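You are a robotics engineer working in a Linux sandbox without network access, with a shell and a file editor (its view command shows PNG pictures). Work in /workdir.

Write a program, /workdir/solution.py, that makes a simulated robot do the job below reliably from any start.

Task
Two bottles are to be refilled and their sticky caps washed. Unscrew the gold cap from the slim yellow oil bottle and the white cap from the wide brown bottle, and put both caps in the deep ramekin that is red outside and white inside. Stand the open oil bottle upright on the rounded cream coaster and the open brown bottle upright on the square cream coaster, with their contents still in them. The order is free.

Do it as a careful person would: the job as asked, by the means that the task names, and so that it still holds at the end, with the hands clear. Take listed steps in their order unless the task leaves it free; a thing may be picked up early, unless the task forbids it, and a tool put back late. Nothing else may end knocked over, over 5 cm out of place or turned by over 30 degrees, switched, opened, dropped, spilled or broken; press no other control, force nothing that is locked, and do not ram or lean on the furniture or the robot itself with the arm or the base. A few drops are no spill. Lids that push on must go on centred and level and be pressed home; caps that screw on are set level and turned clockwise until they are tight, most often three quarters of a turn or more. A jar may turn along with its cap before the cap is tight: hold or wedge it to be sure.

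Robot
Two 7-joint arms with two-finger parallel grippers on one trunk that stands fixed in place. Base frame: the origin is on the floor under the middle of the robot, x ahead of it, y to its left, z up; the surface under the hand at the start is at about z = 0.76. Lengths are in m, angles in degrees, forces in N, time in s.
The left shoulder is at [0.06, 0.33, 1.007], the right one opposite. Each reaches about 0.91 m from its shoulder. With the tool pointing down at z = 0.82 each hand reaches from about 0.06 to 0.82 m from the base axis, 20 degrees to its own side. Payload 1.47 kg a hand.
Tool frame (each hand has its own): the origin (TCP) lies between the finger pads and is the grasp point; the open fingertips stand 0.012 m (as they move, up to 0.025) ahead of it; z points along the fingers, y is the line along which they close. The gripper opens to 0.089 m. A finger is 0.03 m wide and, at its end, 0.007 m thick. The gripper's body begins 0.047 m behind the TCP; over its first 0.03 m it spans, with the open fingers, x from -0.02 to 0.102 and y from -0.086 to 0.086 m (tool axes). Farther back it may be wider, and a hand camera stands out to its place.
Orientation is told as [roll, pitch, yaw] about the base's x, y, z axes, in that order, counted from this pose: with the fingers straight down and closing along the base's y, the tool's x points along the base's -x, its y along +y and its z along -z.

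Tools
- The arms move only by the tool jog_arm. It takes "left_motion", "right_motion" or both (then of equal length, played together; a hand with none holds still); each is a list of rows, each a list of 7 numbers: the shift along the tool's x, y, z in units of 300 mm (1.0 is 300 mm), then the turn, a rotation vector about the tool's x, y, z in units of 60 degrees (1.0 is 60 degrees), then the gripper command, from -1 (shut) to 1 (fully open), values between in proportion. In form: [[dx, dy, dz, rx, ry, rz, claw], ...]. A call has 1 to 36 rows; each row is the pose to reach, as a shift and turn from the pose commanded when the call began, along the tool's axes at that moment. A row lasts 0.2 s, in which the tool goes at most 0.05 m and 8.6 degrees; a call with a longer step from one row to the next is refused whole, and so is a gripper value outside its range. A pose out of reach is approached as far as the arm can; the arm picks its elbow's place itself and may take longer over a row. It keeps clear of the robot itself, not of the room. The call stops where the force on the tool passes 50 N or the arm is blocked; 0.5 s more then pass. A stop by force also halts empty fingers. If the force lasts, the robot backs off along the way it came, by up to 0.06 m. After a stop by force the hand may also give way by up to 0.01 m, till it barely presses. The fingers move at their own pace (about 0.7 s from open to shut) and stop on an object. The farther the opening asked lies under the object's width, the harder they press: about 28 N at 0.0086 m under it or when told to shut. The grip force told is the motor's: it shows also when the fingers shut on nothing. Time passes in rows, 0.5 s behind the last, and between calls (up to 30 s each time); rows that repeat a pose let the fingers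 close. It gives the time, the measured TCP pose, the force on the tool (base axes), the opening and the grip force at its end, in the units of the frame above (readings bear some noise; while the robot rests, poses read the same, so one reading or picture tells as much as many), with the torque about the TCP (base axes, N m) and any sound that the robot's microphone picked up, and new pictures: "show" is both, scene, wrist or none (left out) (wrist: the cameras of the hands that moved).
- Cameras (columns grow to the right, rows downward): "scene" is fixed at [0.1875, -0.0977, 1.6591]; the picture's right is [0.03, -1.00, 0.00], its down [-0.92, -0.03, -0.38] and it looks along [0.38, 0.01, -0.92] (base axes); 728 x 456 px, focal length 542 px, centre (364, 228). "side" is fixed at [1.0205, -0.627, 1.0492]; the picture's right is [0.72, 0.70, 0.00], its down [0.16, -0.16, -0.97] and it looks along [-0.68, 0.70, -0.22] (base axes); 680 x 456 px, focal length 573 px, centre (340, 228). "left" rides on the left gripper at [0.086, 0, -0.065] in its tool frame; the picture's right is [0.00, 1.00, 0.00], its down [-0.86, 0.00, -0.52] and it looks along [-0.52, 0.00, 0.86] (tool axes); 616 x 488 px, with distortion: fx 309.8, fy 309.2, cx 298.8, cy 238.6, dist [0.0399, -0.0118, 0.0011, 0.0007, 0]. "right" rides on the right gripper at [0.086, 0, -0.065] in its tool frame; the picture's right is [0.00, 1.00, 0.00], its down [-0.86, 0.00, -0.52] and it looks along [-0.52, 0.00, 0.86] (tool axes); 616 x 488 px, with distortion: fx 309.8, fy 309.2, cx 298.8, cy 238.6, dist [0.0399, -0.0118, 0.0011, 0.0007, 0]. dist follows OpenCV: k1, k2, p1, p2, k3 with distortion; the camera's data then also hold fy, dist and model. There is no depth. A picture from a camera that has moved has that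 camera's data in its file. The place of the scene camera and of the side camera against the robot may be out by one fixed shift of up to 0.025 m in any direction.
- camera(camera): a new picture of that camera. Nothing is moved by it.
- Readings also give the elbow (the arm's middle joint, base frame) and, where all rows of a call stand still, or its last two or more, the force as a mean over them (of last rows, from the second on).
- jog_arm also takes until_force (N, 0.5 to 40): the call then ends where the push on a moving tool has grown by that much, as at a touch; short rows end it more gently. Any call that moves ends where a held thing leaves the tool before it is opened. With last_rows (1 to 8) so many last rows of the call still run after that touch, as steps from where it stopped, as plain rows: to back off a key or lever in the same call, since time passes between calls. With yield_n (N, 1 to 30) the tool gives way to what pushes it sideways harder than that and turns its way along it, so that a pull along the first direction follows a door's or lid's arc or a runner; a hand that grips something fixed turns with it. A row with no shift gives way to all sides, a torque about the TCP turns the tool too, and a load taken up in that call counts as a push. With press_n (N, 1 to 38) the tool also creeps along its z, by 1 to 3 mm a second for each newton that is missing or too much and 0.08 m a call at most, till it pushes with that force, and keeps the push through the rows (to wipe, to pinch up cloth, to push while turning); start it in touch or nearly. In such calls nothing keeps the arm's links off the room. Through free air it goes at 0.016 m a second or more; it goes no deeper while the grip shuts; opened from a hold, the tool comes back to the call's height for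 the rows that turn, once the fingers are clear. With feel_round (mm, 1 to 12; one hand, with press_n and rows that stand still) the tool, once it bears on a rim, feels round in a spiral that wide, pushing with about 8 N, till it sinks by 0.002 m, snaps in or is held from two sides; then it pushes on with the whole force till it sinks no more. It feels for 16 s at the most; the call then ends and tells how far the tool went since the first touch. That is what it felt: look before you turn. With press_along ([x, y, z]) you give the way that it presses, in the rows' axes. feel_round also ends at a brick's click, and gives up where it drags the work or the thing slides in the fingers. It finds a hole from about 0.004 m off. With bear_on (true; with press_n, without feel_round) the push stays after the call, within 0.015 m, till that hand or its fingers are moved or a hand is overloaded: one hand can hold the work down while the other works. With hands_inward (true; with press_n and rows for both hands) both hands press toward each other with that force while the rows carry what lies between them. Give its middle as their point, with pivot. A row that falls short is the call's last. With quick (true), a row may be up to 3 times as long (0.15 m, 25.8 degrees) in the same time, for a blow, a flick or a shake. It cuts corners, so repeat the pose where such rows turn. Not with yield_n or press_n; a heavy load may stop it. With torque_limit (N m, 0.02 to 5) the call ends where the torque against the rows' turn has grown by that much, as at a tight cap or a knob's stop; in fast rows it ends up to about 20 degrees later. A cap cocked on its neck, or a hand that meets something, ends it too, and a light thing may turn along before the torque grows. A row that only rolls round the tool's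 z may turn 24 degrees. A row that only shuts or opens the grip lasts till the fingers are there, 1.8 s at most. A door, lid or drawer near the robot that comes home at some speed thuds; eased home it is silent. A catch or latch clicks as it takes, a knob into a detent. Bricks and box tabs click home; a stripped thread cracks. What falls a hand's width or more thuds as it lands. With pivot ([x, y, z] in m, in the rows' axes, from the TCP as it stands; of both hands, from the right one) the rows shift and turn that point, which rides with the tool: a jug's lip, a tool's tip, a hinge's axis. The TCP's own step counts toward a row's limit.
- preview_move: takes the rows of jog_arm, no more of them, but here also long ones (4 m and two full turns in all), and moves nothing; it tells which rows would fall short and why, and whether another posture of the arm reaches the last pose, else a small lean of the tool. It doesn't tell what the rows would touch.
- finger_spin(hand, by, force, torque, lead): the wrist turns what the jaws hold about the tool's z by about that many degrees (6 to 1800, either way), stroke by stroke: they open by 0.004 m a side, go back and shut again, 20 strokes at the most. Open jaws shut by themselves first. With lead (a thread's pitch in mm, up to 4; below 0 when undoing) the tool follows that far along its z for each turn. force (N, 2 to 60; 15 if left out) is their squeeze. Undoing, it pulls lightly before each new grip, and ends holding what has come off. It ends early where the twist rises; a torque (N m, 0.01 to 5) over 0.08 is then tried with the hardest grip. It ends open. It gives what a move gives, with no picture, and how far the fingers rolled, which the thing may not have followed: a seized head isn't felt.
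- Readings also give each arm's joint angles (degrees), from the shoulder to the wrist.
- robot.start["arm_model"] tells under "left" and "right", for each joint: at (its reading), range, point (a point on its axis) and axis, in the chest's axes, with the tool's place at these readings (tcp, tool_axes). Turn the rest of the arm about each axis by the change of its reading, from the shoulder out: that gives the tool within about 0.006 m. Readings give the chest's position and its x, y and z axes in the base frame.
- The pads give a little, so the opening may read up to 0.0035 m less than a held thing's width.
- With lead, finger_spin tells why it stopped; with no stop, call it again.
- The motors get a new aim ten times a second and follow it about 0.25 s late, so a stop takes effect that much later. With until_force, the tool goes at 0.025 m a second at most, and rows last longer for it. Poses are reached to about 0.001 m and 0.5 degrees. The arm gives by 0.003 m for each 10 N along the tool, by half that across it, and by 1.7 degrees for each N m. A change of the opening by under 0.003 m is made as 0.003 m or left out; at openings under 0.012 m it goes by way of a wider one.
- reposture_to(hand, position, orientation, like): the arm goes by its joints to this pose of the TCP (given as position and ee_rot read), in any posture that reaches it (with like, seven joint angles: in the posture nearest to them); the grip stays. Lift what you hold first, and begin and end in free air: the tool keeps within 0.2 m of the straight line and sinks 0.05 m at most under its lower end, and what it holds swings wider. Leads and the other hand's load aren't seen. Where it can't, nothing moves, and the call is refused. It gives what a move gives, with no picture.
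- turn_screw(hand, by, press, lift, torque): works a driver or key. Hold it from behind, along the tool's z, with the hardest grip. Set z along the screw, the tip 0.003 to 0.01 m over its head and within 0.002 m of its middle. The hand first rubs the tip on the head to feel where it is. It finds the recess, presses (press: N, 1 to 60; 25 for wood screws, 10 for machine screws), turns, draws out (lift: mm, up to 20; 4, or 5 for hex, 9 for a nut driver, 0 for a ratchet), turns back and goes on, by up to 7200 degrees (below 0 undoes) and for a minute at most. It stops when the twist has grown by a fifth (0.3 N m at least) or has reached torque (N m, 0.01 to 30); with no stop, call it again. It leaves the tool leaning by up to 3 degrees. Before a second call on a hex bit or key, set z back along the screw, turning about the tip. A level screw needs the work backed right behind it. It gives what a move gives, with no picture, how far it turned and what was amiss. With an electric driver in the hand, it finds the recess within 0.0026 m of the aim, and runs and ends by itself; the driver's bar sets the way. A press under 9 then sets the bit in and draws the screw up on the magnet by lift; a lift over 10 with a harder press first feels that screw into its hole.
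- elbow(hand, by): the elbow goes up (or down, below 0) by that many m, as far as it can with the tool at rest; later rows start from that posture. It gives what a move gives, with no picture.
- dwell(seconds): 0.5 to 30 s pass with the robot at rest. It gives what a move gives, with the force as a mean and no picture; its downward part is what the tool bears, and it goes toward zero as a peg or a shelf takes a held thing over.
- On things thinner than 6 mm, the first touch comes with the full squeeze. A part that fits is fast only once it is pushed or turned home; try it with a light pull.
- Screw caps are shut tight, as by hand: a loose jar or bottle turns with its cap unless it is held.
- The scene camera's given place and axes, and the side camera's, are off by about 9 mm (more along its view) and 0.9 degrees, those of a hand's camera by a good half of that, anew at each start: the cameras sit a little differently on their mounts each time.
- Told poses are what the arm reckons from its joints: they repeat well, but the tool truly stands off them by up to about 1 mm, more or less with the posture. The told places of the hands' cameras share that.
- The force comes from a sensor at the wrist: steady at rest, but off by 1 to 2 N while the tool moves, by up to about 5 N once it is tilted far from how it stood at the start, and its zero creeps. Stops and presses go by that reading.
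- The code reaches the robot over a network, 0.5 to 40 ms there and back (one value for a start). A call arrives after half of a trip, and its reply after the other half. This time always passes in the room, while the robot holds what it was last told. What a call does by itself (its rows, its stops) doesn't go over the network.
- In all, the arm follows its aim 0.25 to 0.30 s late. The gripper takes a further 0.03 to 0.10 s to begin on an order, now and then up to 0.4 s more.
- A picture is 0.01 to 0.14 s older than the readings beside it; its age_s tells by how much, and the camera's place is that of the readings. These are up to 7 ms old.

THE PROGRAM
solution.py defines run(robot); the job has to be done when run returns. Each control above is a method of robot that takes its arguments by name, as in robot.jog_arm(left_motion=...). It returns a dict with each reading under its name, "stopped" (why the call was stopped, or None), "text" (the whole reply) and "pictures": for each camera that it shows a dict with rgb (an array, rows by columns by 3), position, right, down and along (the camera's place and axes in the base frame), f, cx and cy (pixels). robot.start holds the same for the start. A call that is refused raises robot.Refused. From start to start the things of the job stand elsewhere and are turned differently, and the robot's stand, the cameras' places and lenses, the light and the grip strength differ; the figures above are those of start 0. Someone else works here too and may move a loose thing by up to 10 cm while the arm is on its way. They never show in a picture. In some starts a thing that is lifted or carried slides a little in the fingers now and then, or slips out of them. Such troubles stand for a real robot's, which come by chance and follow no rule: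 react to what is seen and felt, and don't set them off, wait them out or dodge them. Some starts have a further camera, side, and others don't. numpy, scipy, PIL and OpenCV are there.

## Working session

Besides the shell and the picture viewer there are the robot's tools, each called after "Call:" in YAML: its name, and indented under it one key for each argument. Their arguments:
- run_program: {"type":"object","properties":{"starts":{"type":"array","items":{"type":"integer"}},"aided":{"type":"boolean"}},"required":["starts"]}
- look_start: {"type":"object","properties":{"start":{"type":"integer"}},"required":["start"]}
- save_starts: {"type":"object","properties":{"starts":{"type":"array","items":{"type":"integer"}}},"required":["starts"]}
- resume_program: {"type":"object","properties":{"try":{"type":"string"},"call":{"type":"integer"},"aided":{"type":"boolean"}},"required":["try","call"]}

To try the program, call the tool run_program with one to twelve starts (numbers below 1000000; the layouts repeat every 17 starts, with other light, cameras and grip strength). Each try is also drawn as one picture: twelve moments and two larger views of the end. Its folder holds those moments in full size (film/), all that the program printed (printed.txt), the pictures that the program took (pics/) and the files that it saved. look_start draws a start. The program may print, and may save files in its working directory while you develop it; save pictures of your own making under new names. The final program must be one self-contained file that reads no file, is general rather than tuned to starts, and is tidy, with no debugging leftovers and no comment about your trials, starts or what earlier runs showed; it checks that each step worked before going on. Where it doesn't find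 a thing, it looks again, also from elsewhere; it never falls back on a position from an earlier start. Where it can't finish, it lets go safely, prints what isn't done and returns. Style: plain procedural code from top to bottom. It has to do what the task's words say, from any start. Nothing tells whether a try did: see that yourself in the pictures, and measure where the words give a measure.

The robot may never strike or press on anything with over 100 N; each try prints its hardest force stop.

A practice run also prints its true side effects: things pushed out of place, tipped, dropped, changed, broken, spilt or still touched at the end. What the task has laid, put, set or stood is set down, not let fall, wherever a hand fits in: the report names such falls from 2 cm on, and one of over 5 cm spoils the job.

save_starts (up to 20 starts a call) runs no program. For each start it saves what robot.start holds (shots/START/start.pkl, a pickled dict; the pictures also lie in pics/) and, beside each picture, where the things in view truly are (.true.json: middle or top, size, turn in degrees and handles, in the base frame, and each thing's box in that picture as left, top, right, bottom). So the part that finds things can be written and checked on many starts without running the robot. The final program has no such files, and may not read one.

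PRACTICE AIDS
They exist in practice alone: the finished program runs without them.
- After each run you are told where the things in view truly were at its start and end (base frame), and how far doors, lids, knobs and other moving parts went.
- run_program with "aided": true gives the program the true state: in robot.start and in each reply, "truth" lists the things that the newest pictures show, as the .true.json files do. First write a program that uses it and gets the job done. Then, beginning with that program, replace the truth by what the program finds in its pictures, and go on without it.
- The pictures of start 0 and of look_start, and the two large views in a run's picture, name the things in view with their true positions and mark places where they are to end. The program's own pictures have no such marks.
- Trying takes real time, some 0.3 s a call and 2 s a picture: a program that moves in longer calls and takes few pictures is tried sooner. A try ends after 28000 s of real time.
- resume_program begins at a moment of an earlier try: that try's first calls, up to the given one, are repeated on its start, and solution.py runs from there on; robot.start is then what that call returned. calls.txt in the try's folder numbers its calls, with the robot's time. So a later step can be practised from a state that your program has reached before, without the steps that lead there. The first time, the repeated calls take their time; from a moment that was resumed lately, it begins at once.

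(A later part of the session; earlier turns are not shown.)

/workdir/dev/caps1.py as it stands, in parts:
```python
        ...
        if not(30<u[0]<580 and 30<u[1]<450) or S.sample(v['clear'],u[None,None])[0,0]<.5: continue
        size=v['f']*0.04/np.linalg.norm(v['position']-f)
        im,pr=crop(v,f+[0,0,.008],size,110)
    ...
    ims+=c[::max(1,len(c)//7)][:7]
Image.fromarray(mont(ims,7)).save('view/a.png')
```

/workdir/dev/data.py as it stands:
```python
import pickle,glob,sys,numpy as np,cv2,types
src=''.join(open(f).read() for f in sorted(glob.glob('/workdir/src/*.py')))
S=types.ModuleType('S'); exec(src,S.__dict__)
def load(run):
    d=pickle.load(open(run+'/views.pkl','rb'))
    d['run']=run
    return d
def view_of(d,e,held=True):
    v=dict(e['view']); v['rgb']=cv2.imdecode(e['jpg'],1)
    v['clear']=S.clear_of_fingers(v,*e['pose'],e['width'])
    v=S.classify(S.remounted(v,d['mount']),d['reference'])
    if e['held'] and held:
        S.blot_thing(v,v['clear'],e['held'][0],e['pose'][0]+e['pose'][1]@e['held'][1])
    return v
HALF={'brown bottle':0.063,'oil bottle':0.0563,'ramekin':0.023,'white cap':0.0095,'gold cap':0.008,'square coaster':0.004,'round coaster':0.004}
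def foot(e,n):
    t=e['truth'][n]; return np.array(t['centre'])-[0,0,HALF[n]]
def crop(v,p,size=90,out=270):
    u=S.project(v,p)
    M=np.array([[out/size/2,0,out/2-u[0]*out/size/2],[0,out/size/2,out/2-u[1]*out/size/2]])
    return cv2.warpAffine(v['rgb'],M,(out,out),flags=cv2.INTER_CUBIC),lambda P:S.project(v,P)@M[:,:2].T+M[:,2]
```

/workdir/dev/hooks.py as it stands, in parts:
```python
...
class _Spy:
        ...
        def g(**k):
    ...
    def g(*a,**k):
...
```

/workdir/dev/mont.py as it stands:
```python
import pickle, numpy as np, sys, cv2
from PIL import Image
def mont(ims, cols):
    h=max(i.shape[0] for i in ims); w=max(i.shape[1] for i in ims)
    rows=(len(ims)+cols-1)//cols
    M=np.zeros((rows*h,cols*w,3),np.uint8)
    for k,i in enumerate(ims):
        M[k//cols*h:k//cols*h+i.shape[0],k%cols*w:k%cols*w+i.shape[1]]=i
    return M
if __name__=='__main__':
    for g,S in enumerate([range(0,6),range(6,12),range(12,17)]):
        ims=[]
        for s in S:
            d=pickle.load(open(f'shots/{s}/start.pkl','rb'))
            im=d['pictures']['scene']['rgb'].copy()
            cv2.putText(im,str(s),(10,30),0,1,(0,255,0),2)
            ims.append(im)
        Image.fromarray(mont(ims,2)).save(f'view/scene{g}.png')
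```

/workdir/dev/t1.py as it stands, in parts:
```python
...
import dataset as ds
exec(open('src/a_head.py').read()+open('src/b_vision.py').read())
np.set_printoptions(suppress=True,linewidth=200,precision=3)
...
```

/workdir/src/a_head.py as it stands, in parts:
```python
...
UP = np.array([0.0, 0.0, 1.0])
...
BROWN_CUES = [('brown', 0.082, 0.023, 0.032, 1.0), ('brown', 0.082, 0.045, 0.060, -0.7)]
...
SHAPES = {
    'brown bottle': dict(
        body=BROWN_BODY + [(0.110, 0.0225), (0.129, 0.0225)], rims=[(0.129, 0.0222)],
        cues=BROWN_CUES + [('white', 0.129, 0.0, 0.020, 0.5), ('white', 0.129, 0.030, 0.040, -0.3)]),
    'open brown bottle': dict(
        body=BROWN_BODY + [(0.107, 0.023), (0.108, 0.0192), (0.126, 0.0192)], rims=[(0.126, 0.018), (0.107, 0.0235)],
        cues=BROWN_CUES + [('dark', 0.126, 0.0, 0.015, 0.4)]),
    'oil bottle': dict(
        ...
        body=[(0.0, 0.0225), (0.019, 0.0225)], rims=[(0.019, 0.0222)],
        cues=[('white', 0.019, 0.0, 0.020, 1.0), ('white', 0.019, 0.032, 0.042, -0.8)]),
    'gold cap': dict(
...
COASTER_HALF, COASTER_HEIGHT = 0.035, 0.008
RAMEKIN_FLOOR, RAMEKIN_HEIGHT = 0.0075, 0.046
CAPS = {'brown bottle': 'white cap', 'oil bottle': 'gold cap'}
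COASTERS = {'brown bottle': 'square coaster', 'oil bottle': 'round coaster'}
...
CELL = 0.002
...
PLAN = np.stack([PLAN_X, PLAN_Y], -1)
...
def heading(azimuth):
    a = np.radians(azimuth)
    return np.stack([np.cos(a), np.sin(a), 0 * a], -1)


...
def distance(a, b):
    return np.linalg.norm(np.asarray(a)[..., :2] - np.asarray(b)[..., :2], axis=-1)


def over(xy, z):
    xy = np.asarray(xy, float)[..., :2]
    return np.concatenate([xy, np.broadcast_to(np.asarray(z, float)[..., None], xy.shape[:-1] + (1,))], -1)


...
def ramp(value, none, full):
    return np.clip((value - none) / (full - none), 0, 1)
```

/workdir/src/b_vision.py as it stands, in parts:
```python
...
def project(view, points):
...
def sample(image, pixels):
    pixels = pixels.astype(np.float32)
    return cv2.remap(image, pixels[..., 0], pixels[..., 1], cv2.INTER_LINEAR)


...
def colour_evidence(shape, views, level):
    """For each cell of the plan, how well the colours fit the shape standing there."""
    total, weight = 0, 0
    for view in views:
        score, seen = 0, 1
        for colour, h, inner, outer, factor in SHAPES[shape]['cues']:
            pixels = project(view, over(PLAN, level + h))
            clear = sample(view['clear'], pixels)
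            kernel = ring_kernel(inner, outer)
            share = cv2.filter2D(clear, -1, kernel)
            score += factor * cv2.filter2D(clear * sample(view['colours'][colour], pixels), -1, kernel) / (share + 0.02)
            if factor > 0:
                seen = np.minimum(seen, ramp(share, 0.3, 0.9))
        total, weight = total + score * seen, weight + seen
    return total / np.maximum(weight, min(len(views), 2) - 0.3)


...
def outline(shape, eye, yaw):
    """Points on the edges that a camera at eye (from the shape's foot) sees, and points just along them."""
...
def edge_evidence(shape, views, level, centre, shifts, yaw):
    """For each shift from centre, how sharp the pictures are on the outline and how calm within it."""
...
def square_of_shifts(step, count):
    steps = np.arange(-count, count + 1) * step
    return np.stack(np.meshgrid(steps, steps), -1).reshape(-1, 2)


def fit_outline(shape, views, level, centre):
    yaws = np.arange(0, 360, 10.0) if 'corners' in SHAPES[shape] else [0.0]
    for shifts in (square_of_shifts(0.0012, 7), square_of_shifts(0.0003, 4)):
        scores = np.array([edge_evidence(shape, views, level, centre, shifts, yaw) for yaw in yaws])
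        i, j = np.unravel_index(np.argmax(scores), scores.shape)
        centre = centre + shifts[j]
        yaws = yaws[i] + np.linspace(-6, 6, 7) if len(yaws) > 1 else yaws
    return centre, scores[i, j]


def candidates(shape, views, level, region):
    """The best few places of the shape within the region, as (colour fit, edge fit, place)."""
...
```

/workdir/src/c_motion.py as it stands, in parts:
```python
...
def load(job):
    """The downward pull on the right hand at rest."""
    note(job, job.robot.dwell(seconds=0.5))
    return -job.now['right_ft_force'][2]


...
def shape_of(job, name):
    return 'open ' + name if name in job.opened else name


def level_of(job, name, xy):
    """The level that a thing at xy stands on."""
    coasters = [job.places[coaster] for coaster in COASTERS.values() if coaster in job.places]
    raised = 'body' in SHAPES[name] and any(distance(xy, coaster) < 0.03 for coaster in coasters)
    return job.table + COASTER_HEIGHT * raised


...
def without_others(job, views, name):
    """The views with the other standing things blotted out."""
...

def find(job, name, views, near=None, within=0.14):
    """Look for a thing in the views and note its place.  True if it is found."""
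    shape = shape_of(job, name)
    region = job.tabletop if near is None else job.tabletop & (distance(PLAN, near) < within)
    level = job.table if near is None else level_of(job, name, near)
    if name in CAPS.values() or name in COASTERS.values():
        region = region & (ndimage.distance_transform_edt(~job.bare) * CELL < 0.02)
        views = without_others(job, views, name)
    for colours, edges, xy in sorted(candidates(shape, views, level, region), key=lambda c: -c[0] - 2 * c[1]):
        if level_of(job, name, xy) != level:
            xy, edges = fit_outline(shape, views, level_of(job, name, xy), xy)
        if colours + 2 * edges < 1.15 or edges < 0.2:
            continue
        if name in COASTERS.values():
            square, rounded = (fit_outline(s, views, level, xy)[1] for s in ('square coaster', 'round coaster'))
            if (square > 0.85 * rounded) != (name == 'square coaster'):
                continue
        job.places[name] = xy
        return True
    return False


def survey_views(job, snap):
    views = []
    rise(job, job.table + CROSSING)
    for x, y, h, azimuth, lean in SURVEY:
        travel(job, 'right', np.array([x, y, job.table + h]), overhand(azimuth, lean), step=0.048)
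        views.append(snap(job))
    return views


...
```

```bash
cd /workdir && cp -r src src_v2 && python3 - <<'E'
p='src/b_vision.py'; s=open(p).read()
a=s.index('def fit_outline'); 
s=s[:a]+'''def value_at(grid, xy):
    """The plan's grid read at these places."""
    cells = (np.asarray(xy)[..., :2] - PLAN[0, 0]) / CELL
    flat = ndimage.map_coordinates(grid, cells.reshape(-1, 2).T, order=1, mode='nearest')
    return flat.reshape(cells.shape[:-1])


def fit_outline(shape, views, level, centre, colours):
    """The place near centre where the shape's outline fits best, and how well it fits there."""
    yaws = np.arange(0, 360, 10.0) if 'corners' in SHAPES[shape] else [0.0]
    for shifts in (square_of_shifts(0.0014, 10), square_of_shifts(0.0003, 5)):
        edges = np.array([edge_evidence(shape, views, level, centre, shifts, yaw) for yaw in yaws])
        i, j = np.unravel_index(np.argmax(edges + 0.3 * value_at(colours, centre + shifts)), edges.shape)
        centre = centre + shifts[j]
        yaws = yaws[i] + np.linspace(-6, 6, 7) if len(yaws) > 1 else yaws
    return centre, edges[i, j]


def peaks(grid, count):
    """The places of the highest few values of the plan's grid, well apart from each other."""
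    grid, places = grid.copy(), []
    while len(places) < count and grid.max() > 0:
        places.append(PLAN[np.unravel_index(np.argmax(grid), grid.shape)])
        grid[distance(PLAN, places[-1]) < 0.04] = 0
    return places


def shows_rim(view, foot):
    """Whether the part of the rim that the view could show is where a ramekin at foot would have it."""
    rings = foot + RAMEKIN_HEIGHT * UP + np.linspace(0.040, 0.049, 19)[:, None, None] * heading(np.arange(0, 360, 5))
    pixels = project(view, rings)
    seen = sample(view['clear'], pixels).min(0) > 0.5
    return (sample(view['colours']['red'], pixels).max(0) > 0.5)[seen].sum() >= 0.7 * seen.sum()


def shows_cap_in_ramekin(view, cap, foot):
    """Whether the view shows the cap inside the ramekin that stands at foot."""
    shifts = square_of_shifts(0.001, 34)
    reach = np.linalg.norm(shifts, axis=1)
    if cap == 'white cap':
        return edge_evidence(cap, [view], foot[2] + RAMEKIN_FLOOR, foot[:2], shifts[reach < 0.0145], 0).max() > 0.28
    mouth = project(view, foot + over(shifts[reach < 0.034], RAMEKIN_HEIGHT))
    return sample(view['colours']['gold'] * view['clear'], mouth[None]).mean() > 0.03
'''
s=s.replace("""            if factor > 0:
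                seen = np.minimum(seen, ramp(share, 0.3, 0.9))
""","""            seen = np.minimum(seen, ramp(share, 0.3, 0.9) if factor > 0 else ramp(share, 0.1, 0.4))
""")
open(p,'w').write(s)

p='src/c_motion.py'; s=open(p).read()
a=s.index('def find('); b=s.index('def survey_views')
s=s[:a]+'''def candidates(job, name, views, near, within):
    """The likeliest few places of a thing in the views, as (colour fit, edge fit, place)."""
    shape = shape_of(job, name)
    region, away, level = job.tabletop, 0.0, job.table
    if near is not None:
        away, level = distance(PLAN, near), level_of(job, name, near)
        region = region & (away < within)
    if name in CAPS.values() or name in COASTERS.values():
        region = region & ~job.decoys.get(name, np.False_)
        views = without_others(job, views, name)
    colours = colour_evidence(shape, views, level)
    found = []
    for seed in peaks(np.where(region & (colours > 0.25), colours + 1 - 3 * away, 0), 4):
        xy, edges = fit_outline(shape, views, level_of(job, name, seed), seed, colours)
        if name in COASTERS.values():
            square, rounded = (fit_outline(s, views, level, xy, colours)[1] for s in COASTERS.values())
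            if (square > 0.85 * rounded) != (name == 'square coaster'):
                continue
        found.append((float(value_at(colours, seed)), edges, xy))
    return found


def find(job, name, views, near=None, within=0.14):
    """Look for a thing in the views and note its place.  True if it is found."""
    least_colours, least_edges = SHAPES[shape_of(job, name)]['least']
    for colours, edges, xy in sorted(candidates(job, name, views, near, within), key=lambda c: -c[0] - 2 * c[1]):
        if colours >= least_colours and edges >= least_edges:
            job.places[name] = xy
            return True
    return False


'''+s[b:]
open(p,'w').write(s)
p='src/a_head.py'; s=open(p).read()
s=s.replace("('white', 0.019, 0.032, 0.042, -0.8)","('white', 0.019, 0.028, 0.036, -0.8)")
s=s.replace("cues=BROWN_CUES + [('dark', 0.126, 0.0, 0.015, 0.4)]","cues=BROWN_CUES + [('dark', 0.126, 0.0, 0.015, 0.4), ('dark', 0.126, 0.040, 0.050, -0.3)]")
open(p,'w').write(s)
E
cat > dev/ev.py <<'E'
"""Score true and false candidates of every shape in recorded views -> dev/ev.pkl"""
import sys; sys.path.insert(0,'dev')
from data import *
from multiprocessing import Pool
from types import SimpleNamespace
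NAMES=['ramekin','brown bottle','oil bottle','square coaster','round coaster','white cap','gold cap']
def dedupe(views):
    seen=set(); out=[]
    for e in views:
        k=(tuple(np.round(e['pose'][0]/0.01).astype(int)),tuple(tuple(np.round(np.array(t['centre'])/0.02).astype(int)) for n,t in sorted(e['truth'].items())))
        if k not in seen: seen.add(k); out.append(e)
    return out
def job_of(d,e):
    places={n:foot(e,n)[:2] for n in NAMES[:5] if n in e['truth'] and not(e['held'] and n in e['held'][0])}
    return SimpleNamespace(places=places,opened=e['opened'],table=d['table'],bare=d['bare'],tabletop=d['tabletop'],decoys=d.get('decoys') or {})
def work(arg):
    r,names=arg
    cv2.setNumThreads(1)
    d=load(r); rows=[]
    for k,e in enumerate(dedupe(d['views'])):
        v=None; job=job_of(d,e)
        for n in names:
            if n not in e['truth'] or (e['held'] and n in e['held'][0]): continue
            f=foot(e,n); cap='cap' in n
            off=np.linalg.norm(f[:2]-e['pose'][0][:2]); near=off<0.12
            loose=cap and f[2]<0.766 and np.linalg.norm(f[:2]-foot(e,'ramekin')[:2])>0.04
            wide=k%(6 if 'coaster' in n else 3)==0
            if not wide and not(near and (loose or not cap)): continue
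            if 'coaster' in n and not wide and k%2: continue
            v=v or view_of(d,e)
            covered='coaster' in n and any(np.linalg.norm(foot(e,b)[:2]-f[:2])<0.04 for b in S.COASTERS)
            C=S.candidates(job,n,[v],None if wide else f[:2],0.14)
            err=[np.linalg.norm(c[2]-f[:2]) if (not cap or loose) else 1 for c in C]
            u=S.project(v,f+[0,0,2*HALF[n]]); vis=30<u[0]<580 and 30<u[1]<450 and S.sample(v['clear'],u[None,None])[0,0]>.5
            rows.append(dict(run=r,n=e['n'],shape=S.shape_of(job,n),near=near and vis,C=C,err=err,covered=covered,held=bool(e['held']),h=e['pose'][0][2]-0.76,true=f,loose=loose,off=off))
    return rows
if __name__=='__main__':
    runs=sorted(sum((glob.glob('runs/%s*'%p) for p in sys.argv[1].split(',')),[]))
    names=[n for n in NAMES if len(sys.argv)<3 or any(k in n for k in sys.argv[2].split(','))]
    with Pool(2) as p: rows=sum(p.map(work,[(r,names) for r in runs],1),[])
    pickle.dump(rows,open('dev/ev.pkl','wb'))
E
cat > dev/evs.py <<'E'
import pickle,numpy as np
rows=pickle.load(open('dev/ev.pkl','rb'))
P=lambda a,q:np.round(np.percentile(a,q),2) if len(a) else None
I=lambda r:'%s_%s:%d'%(r['run'][5:8],r['run'].split('start')[1],r['n'])
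for shape in sorted({r['shape'] for r in rows}):
    R=[r for r in rows if r['shape']==shape]
    T=[(c[0],c[1],e*1000,r) for r in R for c,e in zip(r['C'],r['err']) if e<0.008 and r['near'] and not r['covered']]
    F=[(c[0],c[1],e*1000,r) for r in R for c,e in zip(r['C'],r['err']) if e>0.008]
    miss=[I(r) for r in R if r['near'] and not r['covered'] and ('cap' not in shape or r['loose']) and min(r['err'],default=1)>0.008]
    q=[0,5,20,50]
    print(shape,len(T),'col',P([t[0] for t in T],q),'edge',P([t[1] for t in T],q),'err',P([t[2] for t in T],[50,90,100]),'miss',len(miss),*miss[:6])
    front=[f for f in F if not any(g[0]>f[0] and g[1]>f[1] for g in F)]
    print('    false front',*['%s %.2f/%.2f e%d,'%(I(f[3]),f[0],f[1],f[2]) for f in sorted(front,key=lambda f:-f[0])[:9]])
E
time python3 dev/ev.py 008,010 bottle,cap,ramekin && python3 dev/evs.py; cp dev/ev.pkl dev/ev_a.pkl
```

```text
brown bottle 58 col [0.51 0.66 0.76 0.79] edge [0.36 0.37 0.4  0.43] err [1.03 2.2  3.01] miss 0
    false front 010_11:10 0.99/0.13 e352, 010_5:16 0.89/0.14 e379, 010_11:16 0.86/0.14 e378, 010_4:16 0.78/0.20 e465, 010_9:16 0.76/0.21 e449, 010_9:4 0.74/0.21 e422, 010_5:4 0.72/0.21 e368, 010_10:16 0.72/0.22 e452, 010_5:16 0.71/0.25 e394,
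gold cap 54 col [0.3  0.46 0.7  0.83] edge [0.22 0.23 0.27 0.31] err [1.64 3.66 5.87] miss 29 010_11:266 010_11:348 010_11:350 010_11:464 010_11:528 010_11:530
    false front 010_11:684 0.94/0.29 e13, 010_6:464 0.88/0.29 e1000, 010_6:472 0.81/0.33 e1000, 010_5:10 0.70/0.36 e1000, 010_5:328 0.35/0.37 e301,
oil bottle 82 col [0.53 0.65 0.78 0.89] edge [0.25 0.27 0.29 0.31] err [1.27 2.56 4.11] miss 0
    false front 010_9:16 0.76/0.29 e17,
open brown bottle 97 col [0.5  0.65 0.75 0.87] edge [0.25 0.29 0.31 0.34] err [0.85 1.96 3.55] miss 1 008_3:194
    false front 010_11:690 1.12/0.14 e189, 010_4:208 1.08/0.18 e289, 010_5:287 0.98/0.20 e517, 010_5:199 0.92/0.25 e399, 010_10:346 0.78/0.26 e212,
open oil bottle 127 col [0.53 0.57 0.7  0.78] edge [0.22 0.25 0.27 0.29] err [1.   2.06 7.85] miss 5 010_4:212 010_6:645 010_7:208 010_9:343 010_9:498
    false front 010_6:416 0.85/0.20 e8, 010_6:258 0.83/0.22 e124, 010_9:343 0.82/0.24 e8, 010_6:464 0.79/0.25 e296, 010_4:212 0.77/0.26 e10, 010_10:322 0.71/0.30 e16, 010_6:349 0.45/0.30 e78, 010_6:544 0.38/0.30 e33,
ramekin 307 col [0.31 0.96 1.04 1.1 ] edge [0.25 0.29 0.32 0.35] err [1.08 1.94 5.  ] miss 0
    false front 010_11:10 0.61/0.21 e196, 010_11:262 0.50/0.22 e197, 008_3:10 0.44/0.27 e176, 010_10:39 0.35/0.27 e86, 010_10:103 0.28/0.27 e362, 010_9:323 0.28/0.27 e243, 010_11:268 0.27/0.31 e371,
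white cap 25 col [0.47 0.51 0.62 0.71] edge [0.38 0.41 0.42 0.48] err [1.3  2.04 2.24] miss 5 010_6:180 010_6:226 010_6:258 010_6:303 010_8:186
    false front 010_9:40 0.93/0.30 e1000, 010_4:106 0.91/0.36 e1000, 010_9:436 0.90/0.36 e1000, 010_11:300 0.88/0.36 e1000, 010_8:311 0.88/0.36 e117, 010_11:367 0.87/0.38 e1000, 010_8:507 0.66/0.43 e1000,
real	7m34.954s
user	14m5.364s
sys	0m33.372s
```

```bash
cd /workdir && cat > dev/show.py <<'E'
"""show.py [name=]run_start:n[w] ... -> view/a.png with candidates' outlines and truth (blue cross)"""
import sys; sys.path.insert(0,'dev')
from data import *
from ev import job_of,NAMES
from mont import mont
from PIL import Image
ims=[]; D={}
args=[a for a in sys.argv[1:] if ':' in a]
for a in sys.argv[1:]:
    if ':' not in a: name=[n for n in NAMES if n.startswith(a)][0]; continue
    r,n=a.rstrip('w').split(':'); r=glob.glob('runs/'+r.replace('_','*start'))[0]
    d=D.get(r) or D.setdefault(r,load(r)); e=[e for e in d['views'] if e['n']==int(n)][0]
    v=view_of(d,e); job=job_of(d,e); f=foot(e,name); shape=S.shape_of(job,name)
    C=sorted(S.candidates(job,name,[v],None if a.endswith('w') else f[:2],0.14),key=lambda c:-c[0]-2*c[1])
    clear=(S.without_others(job,[v],name)[0] if 'cap' in name or 'coaster' in name else v)['clear']
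    im=(v['rgb']*(0.55+0.45*clear[...,None])).astype(np.uint8)
    for k,c in enumerate(C[:2]):
        ft=S.over(c[2],S.level_of(job,name,c[2]))
        for q in S.project(v,ft+S.outline(shape,v['position']-ft,0)[0])[::2]: cv2.circle(im,tuple(int(round(a)) for a in q),1,(0,255,0) if k==0 else (255,0,255),-1)
        cv2.putText(im,'%.2f %.2f e%.0f'%(c[0],c[1],1000*S.distance(c[2],f)),(5,45+22*k),0,.7,(0,255,0),2)
    cv2.drawMarker(im,tuple(int(x) for x in S.project(v,f)),(0,0,255),0,14,2)
    cv2.putText(im,name[:5]+' '+a,(5,22),0,.7,(0,255,0),2)
    ims.append(cv2.resize(im,None,fx=.62,fy=.62,interpolation=cv2.INTER_AREA) if len(args)>4 else im)
Image.fromarray(mont(ims,4 if len(ims)>6 else 3 if len(ims)>4 else 2)).save('view/a.png')
E
python3 dev/show.py white 010_9:40w 010_4:106w 010_8:507w 010_6:180 010_6:303 gold 010_5:10w 010_6:464w 010_11:684 oil 010_4:212 010_9:343 010_10:322w brown 008_3:194
```

```text
(no output)
```

View /workdir/view/a.png

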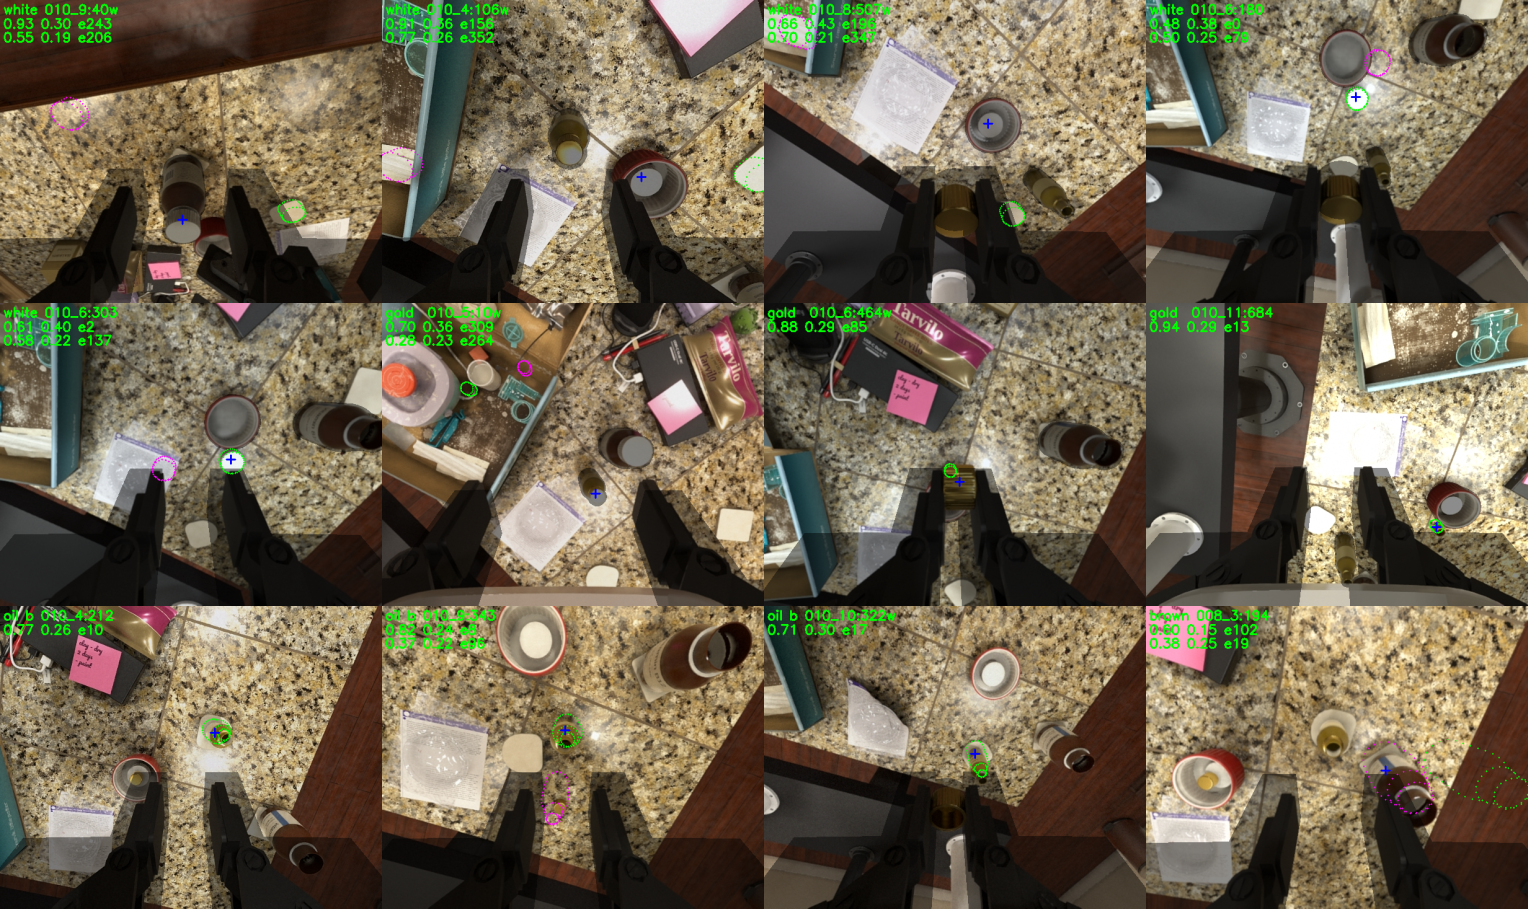

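```bash
cd /workdir && python3 - <<'E'
p='src/c_motion.py'; s=open(p).read()
s=s.replace("""        region = region & ~job.decoys.get(name, np.False_)
        views = without_others(job, views, name)
""","""        region = region & (ndimage.distance_transform_edt(~job.bare) * CELL < 0.03)
        views = without_others(job, views, name)
    if name == 'white cap':
        for coaster in COASTERS.values():
            region = region & (distance(PLAN, job.places[coaster]) > COASTER_HALF)
""")
open(p,'w').write(s)
E
time python3 dev/ev.py 008,010 coaster && python3 dev/evs.py
```

```text
round coaster 66 col [0.61 0.68 0.82 0.9 ] edge [0.4  0.44 0.49 0.54] err [0.94 1.61 3.79] miss 0
    false front 010_11:16 0.84/0.17 e94, 010_11:466 0.68/0.19 e84, 010_6:116 0.55/0.30 e193, 010_6:168 0.42/0.34 e165, 010_6:622 0.34/0.34 e114,
square coaster 23 col [0.6  0.65 0.84 0.9 ] edge [0.46 0.48 0.54 0.58] err [0.94 1.57 2.3 ] miss 0
    false front 010_11:125 0.92/0.33 e250, 010_4:220 0.85/0.43 e375, 008_0:98 0.55/0.45 e281,
real	8m58.690s
user	17m31.952s
sys	0m11.496s
```

```bash
cd /workdir && python3 dev/show.py square 010_11:125w 010_4:220w 008_0:98w 010_4:26
```

```text
(no output)
```

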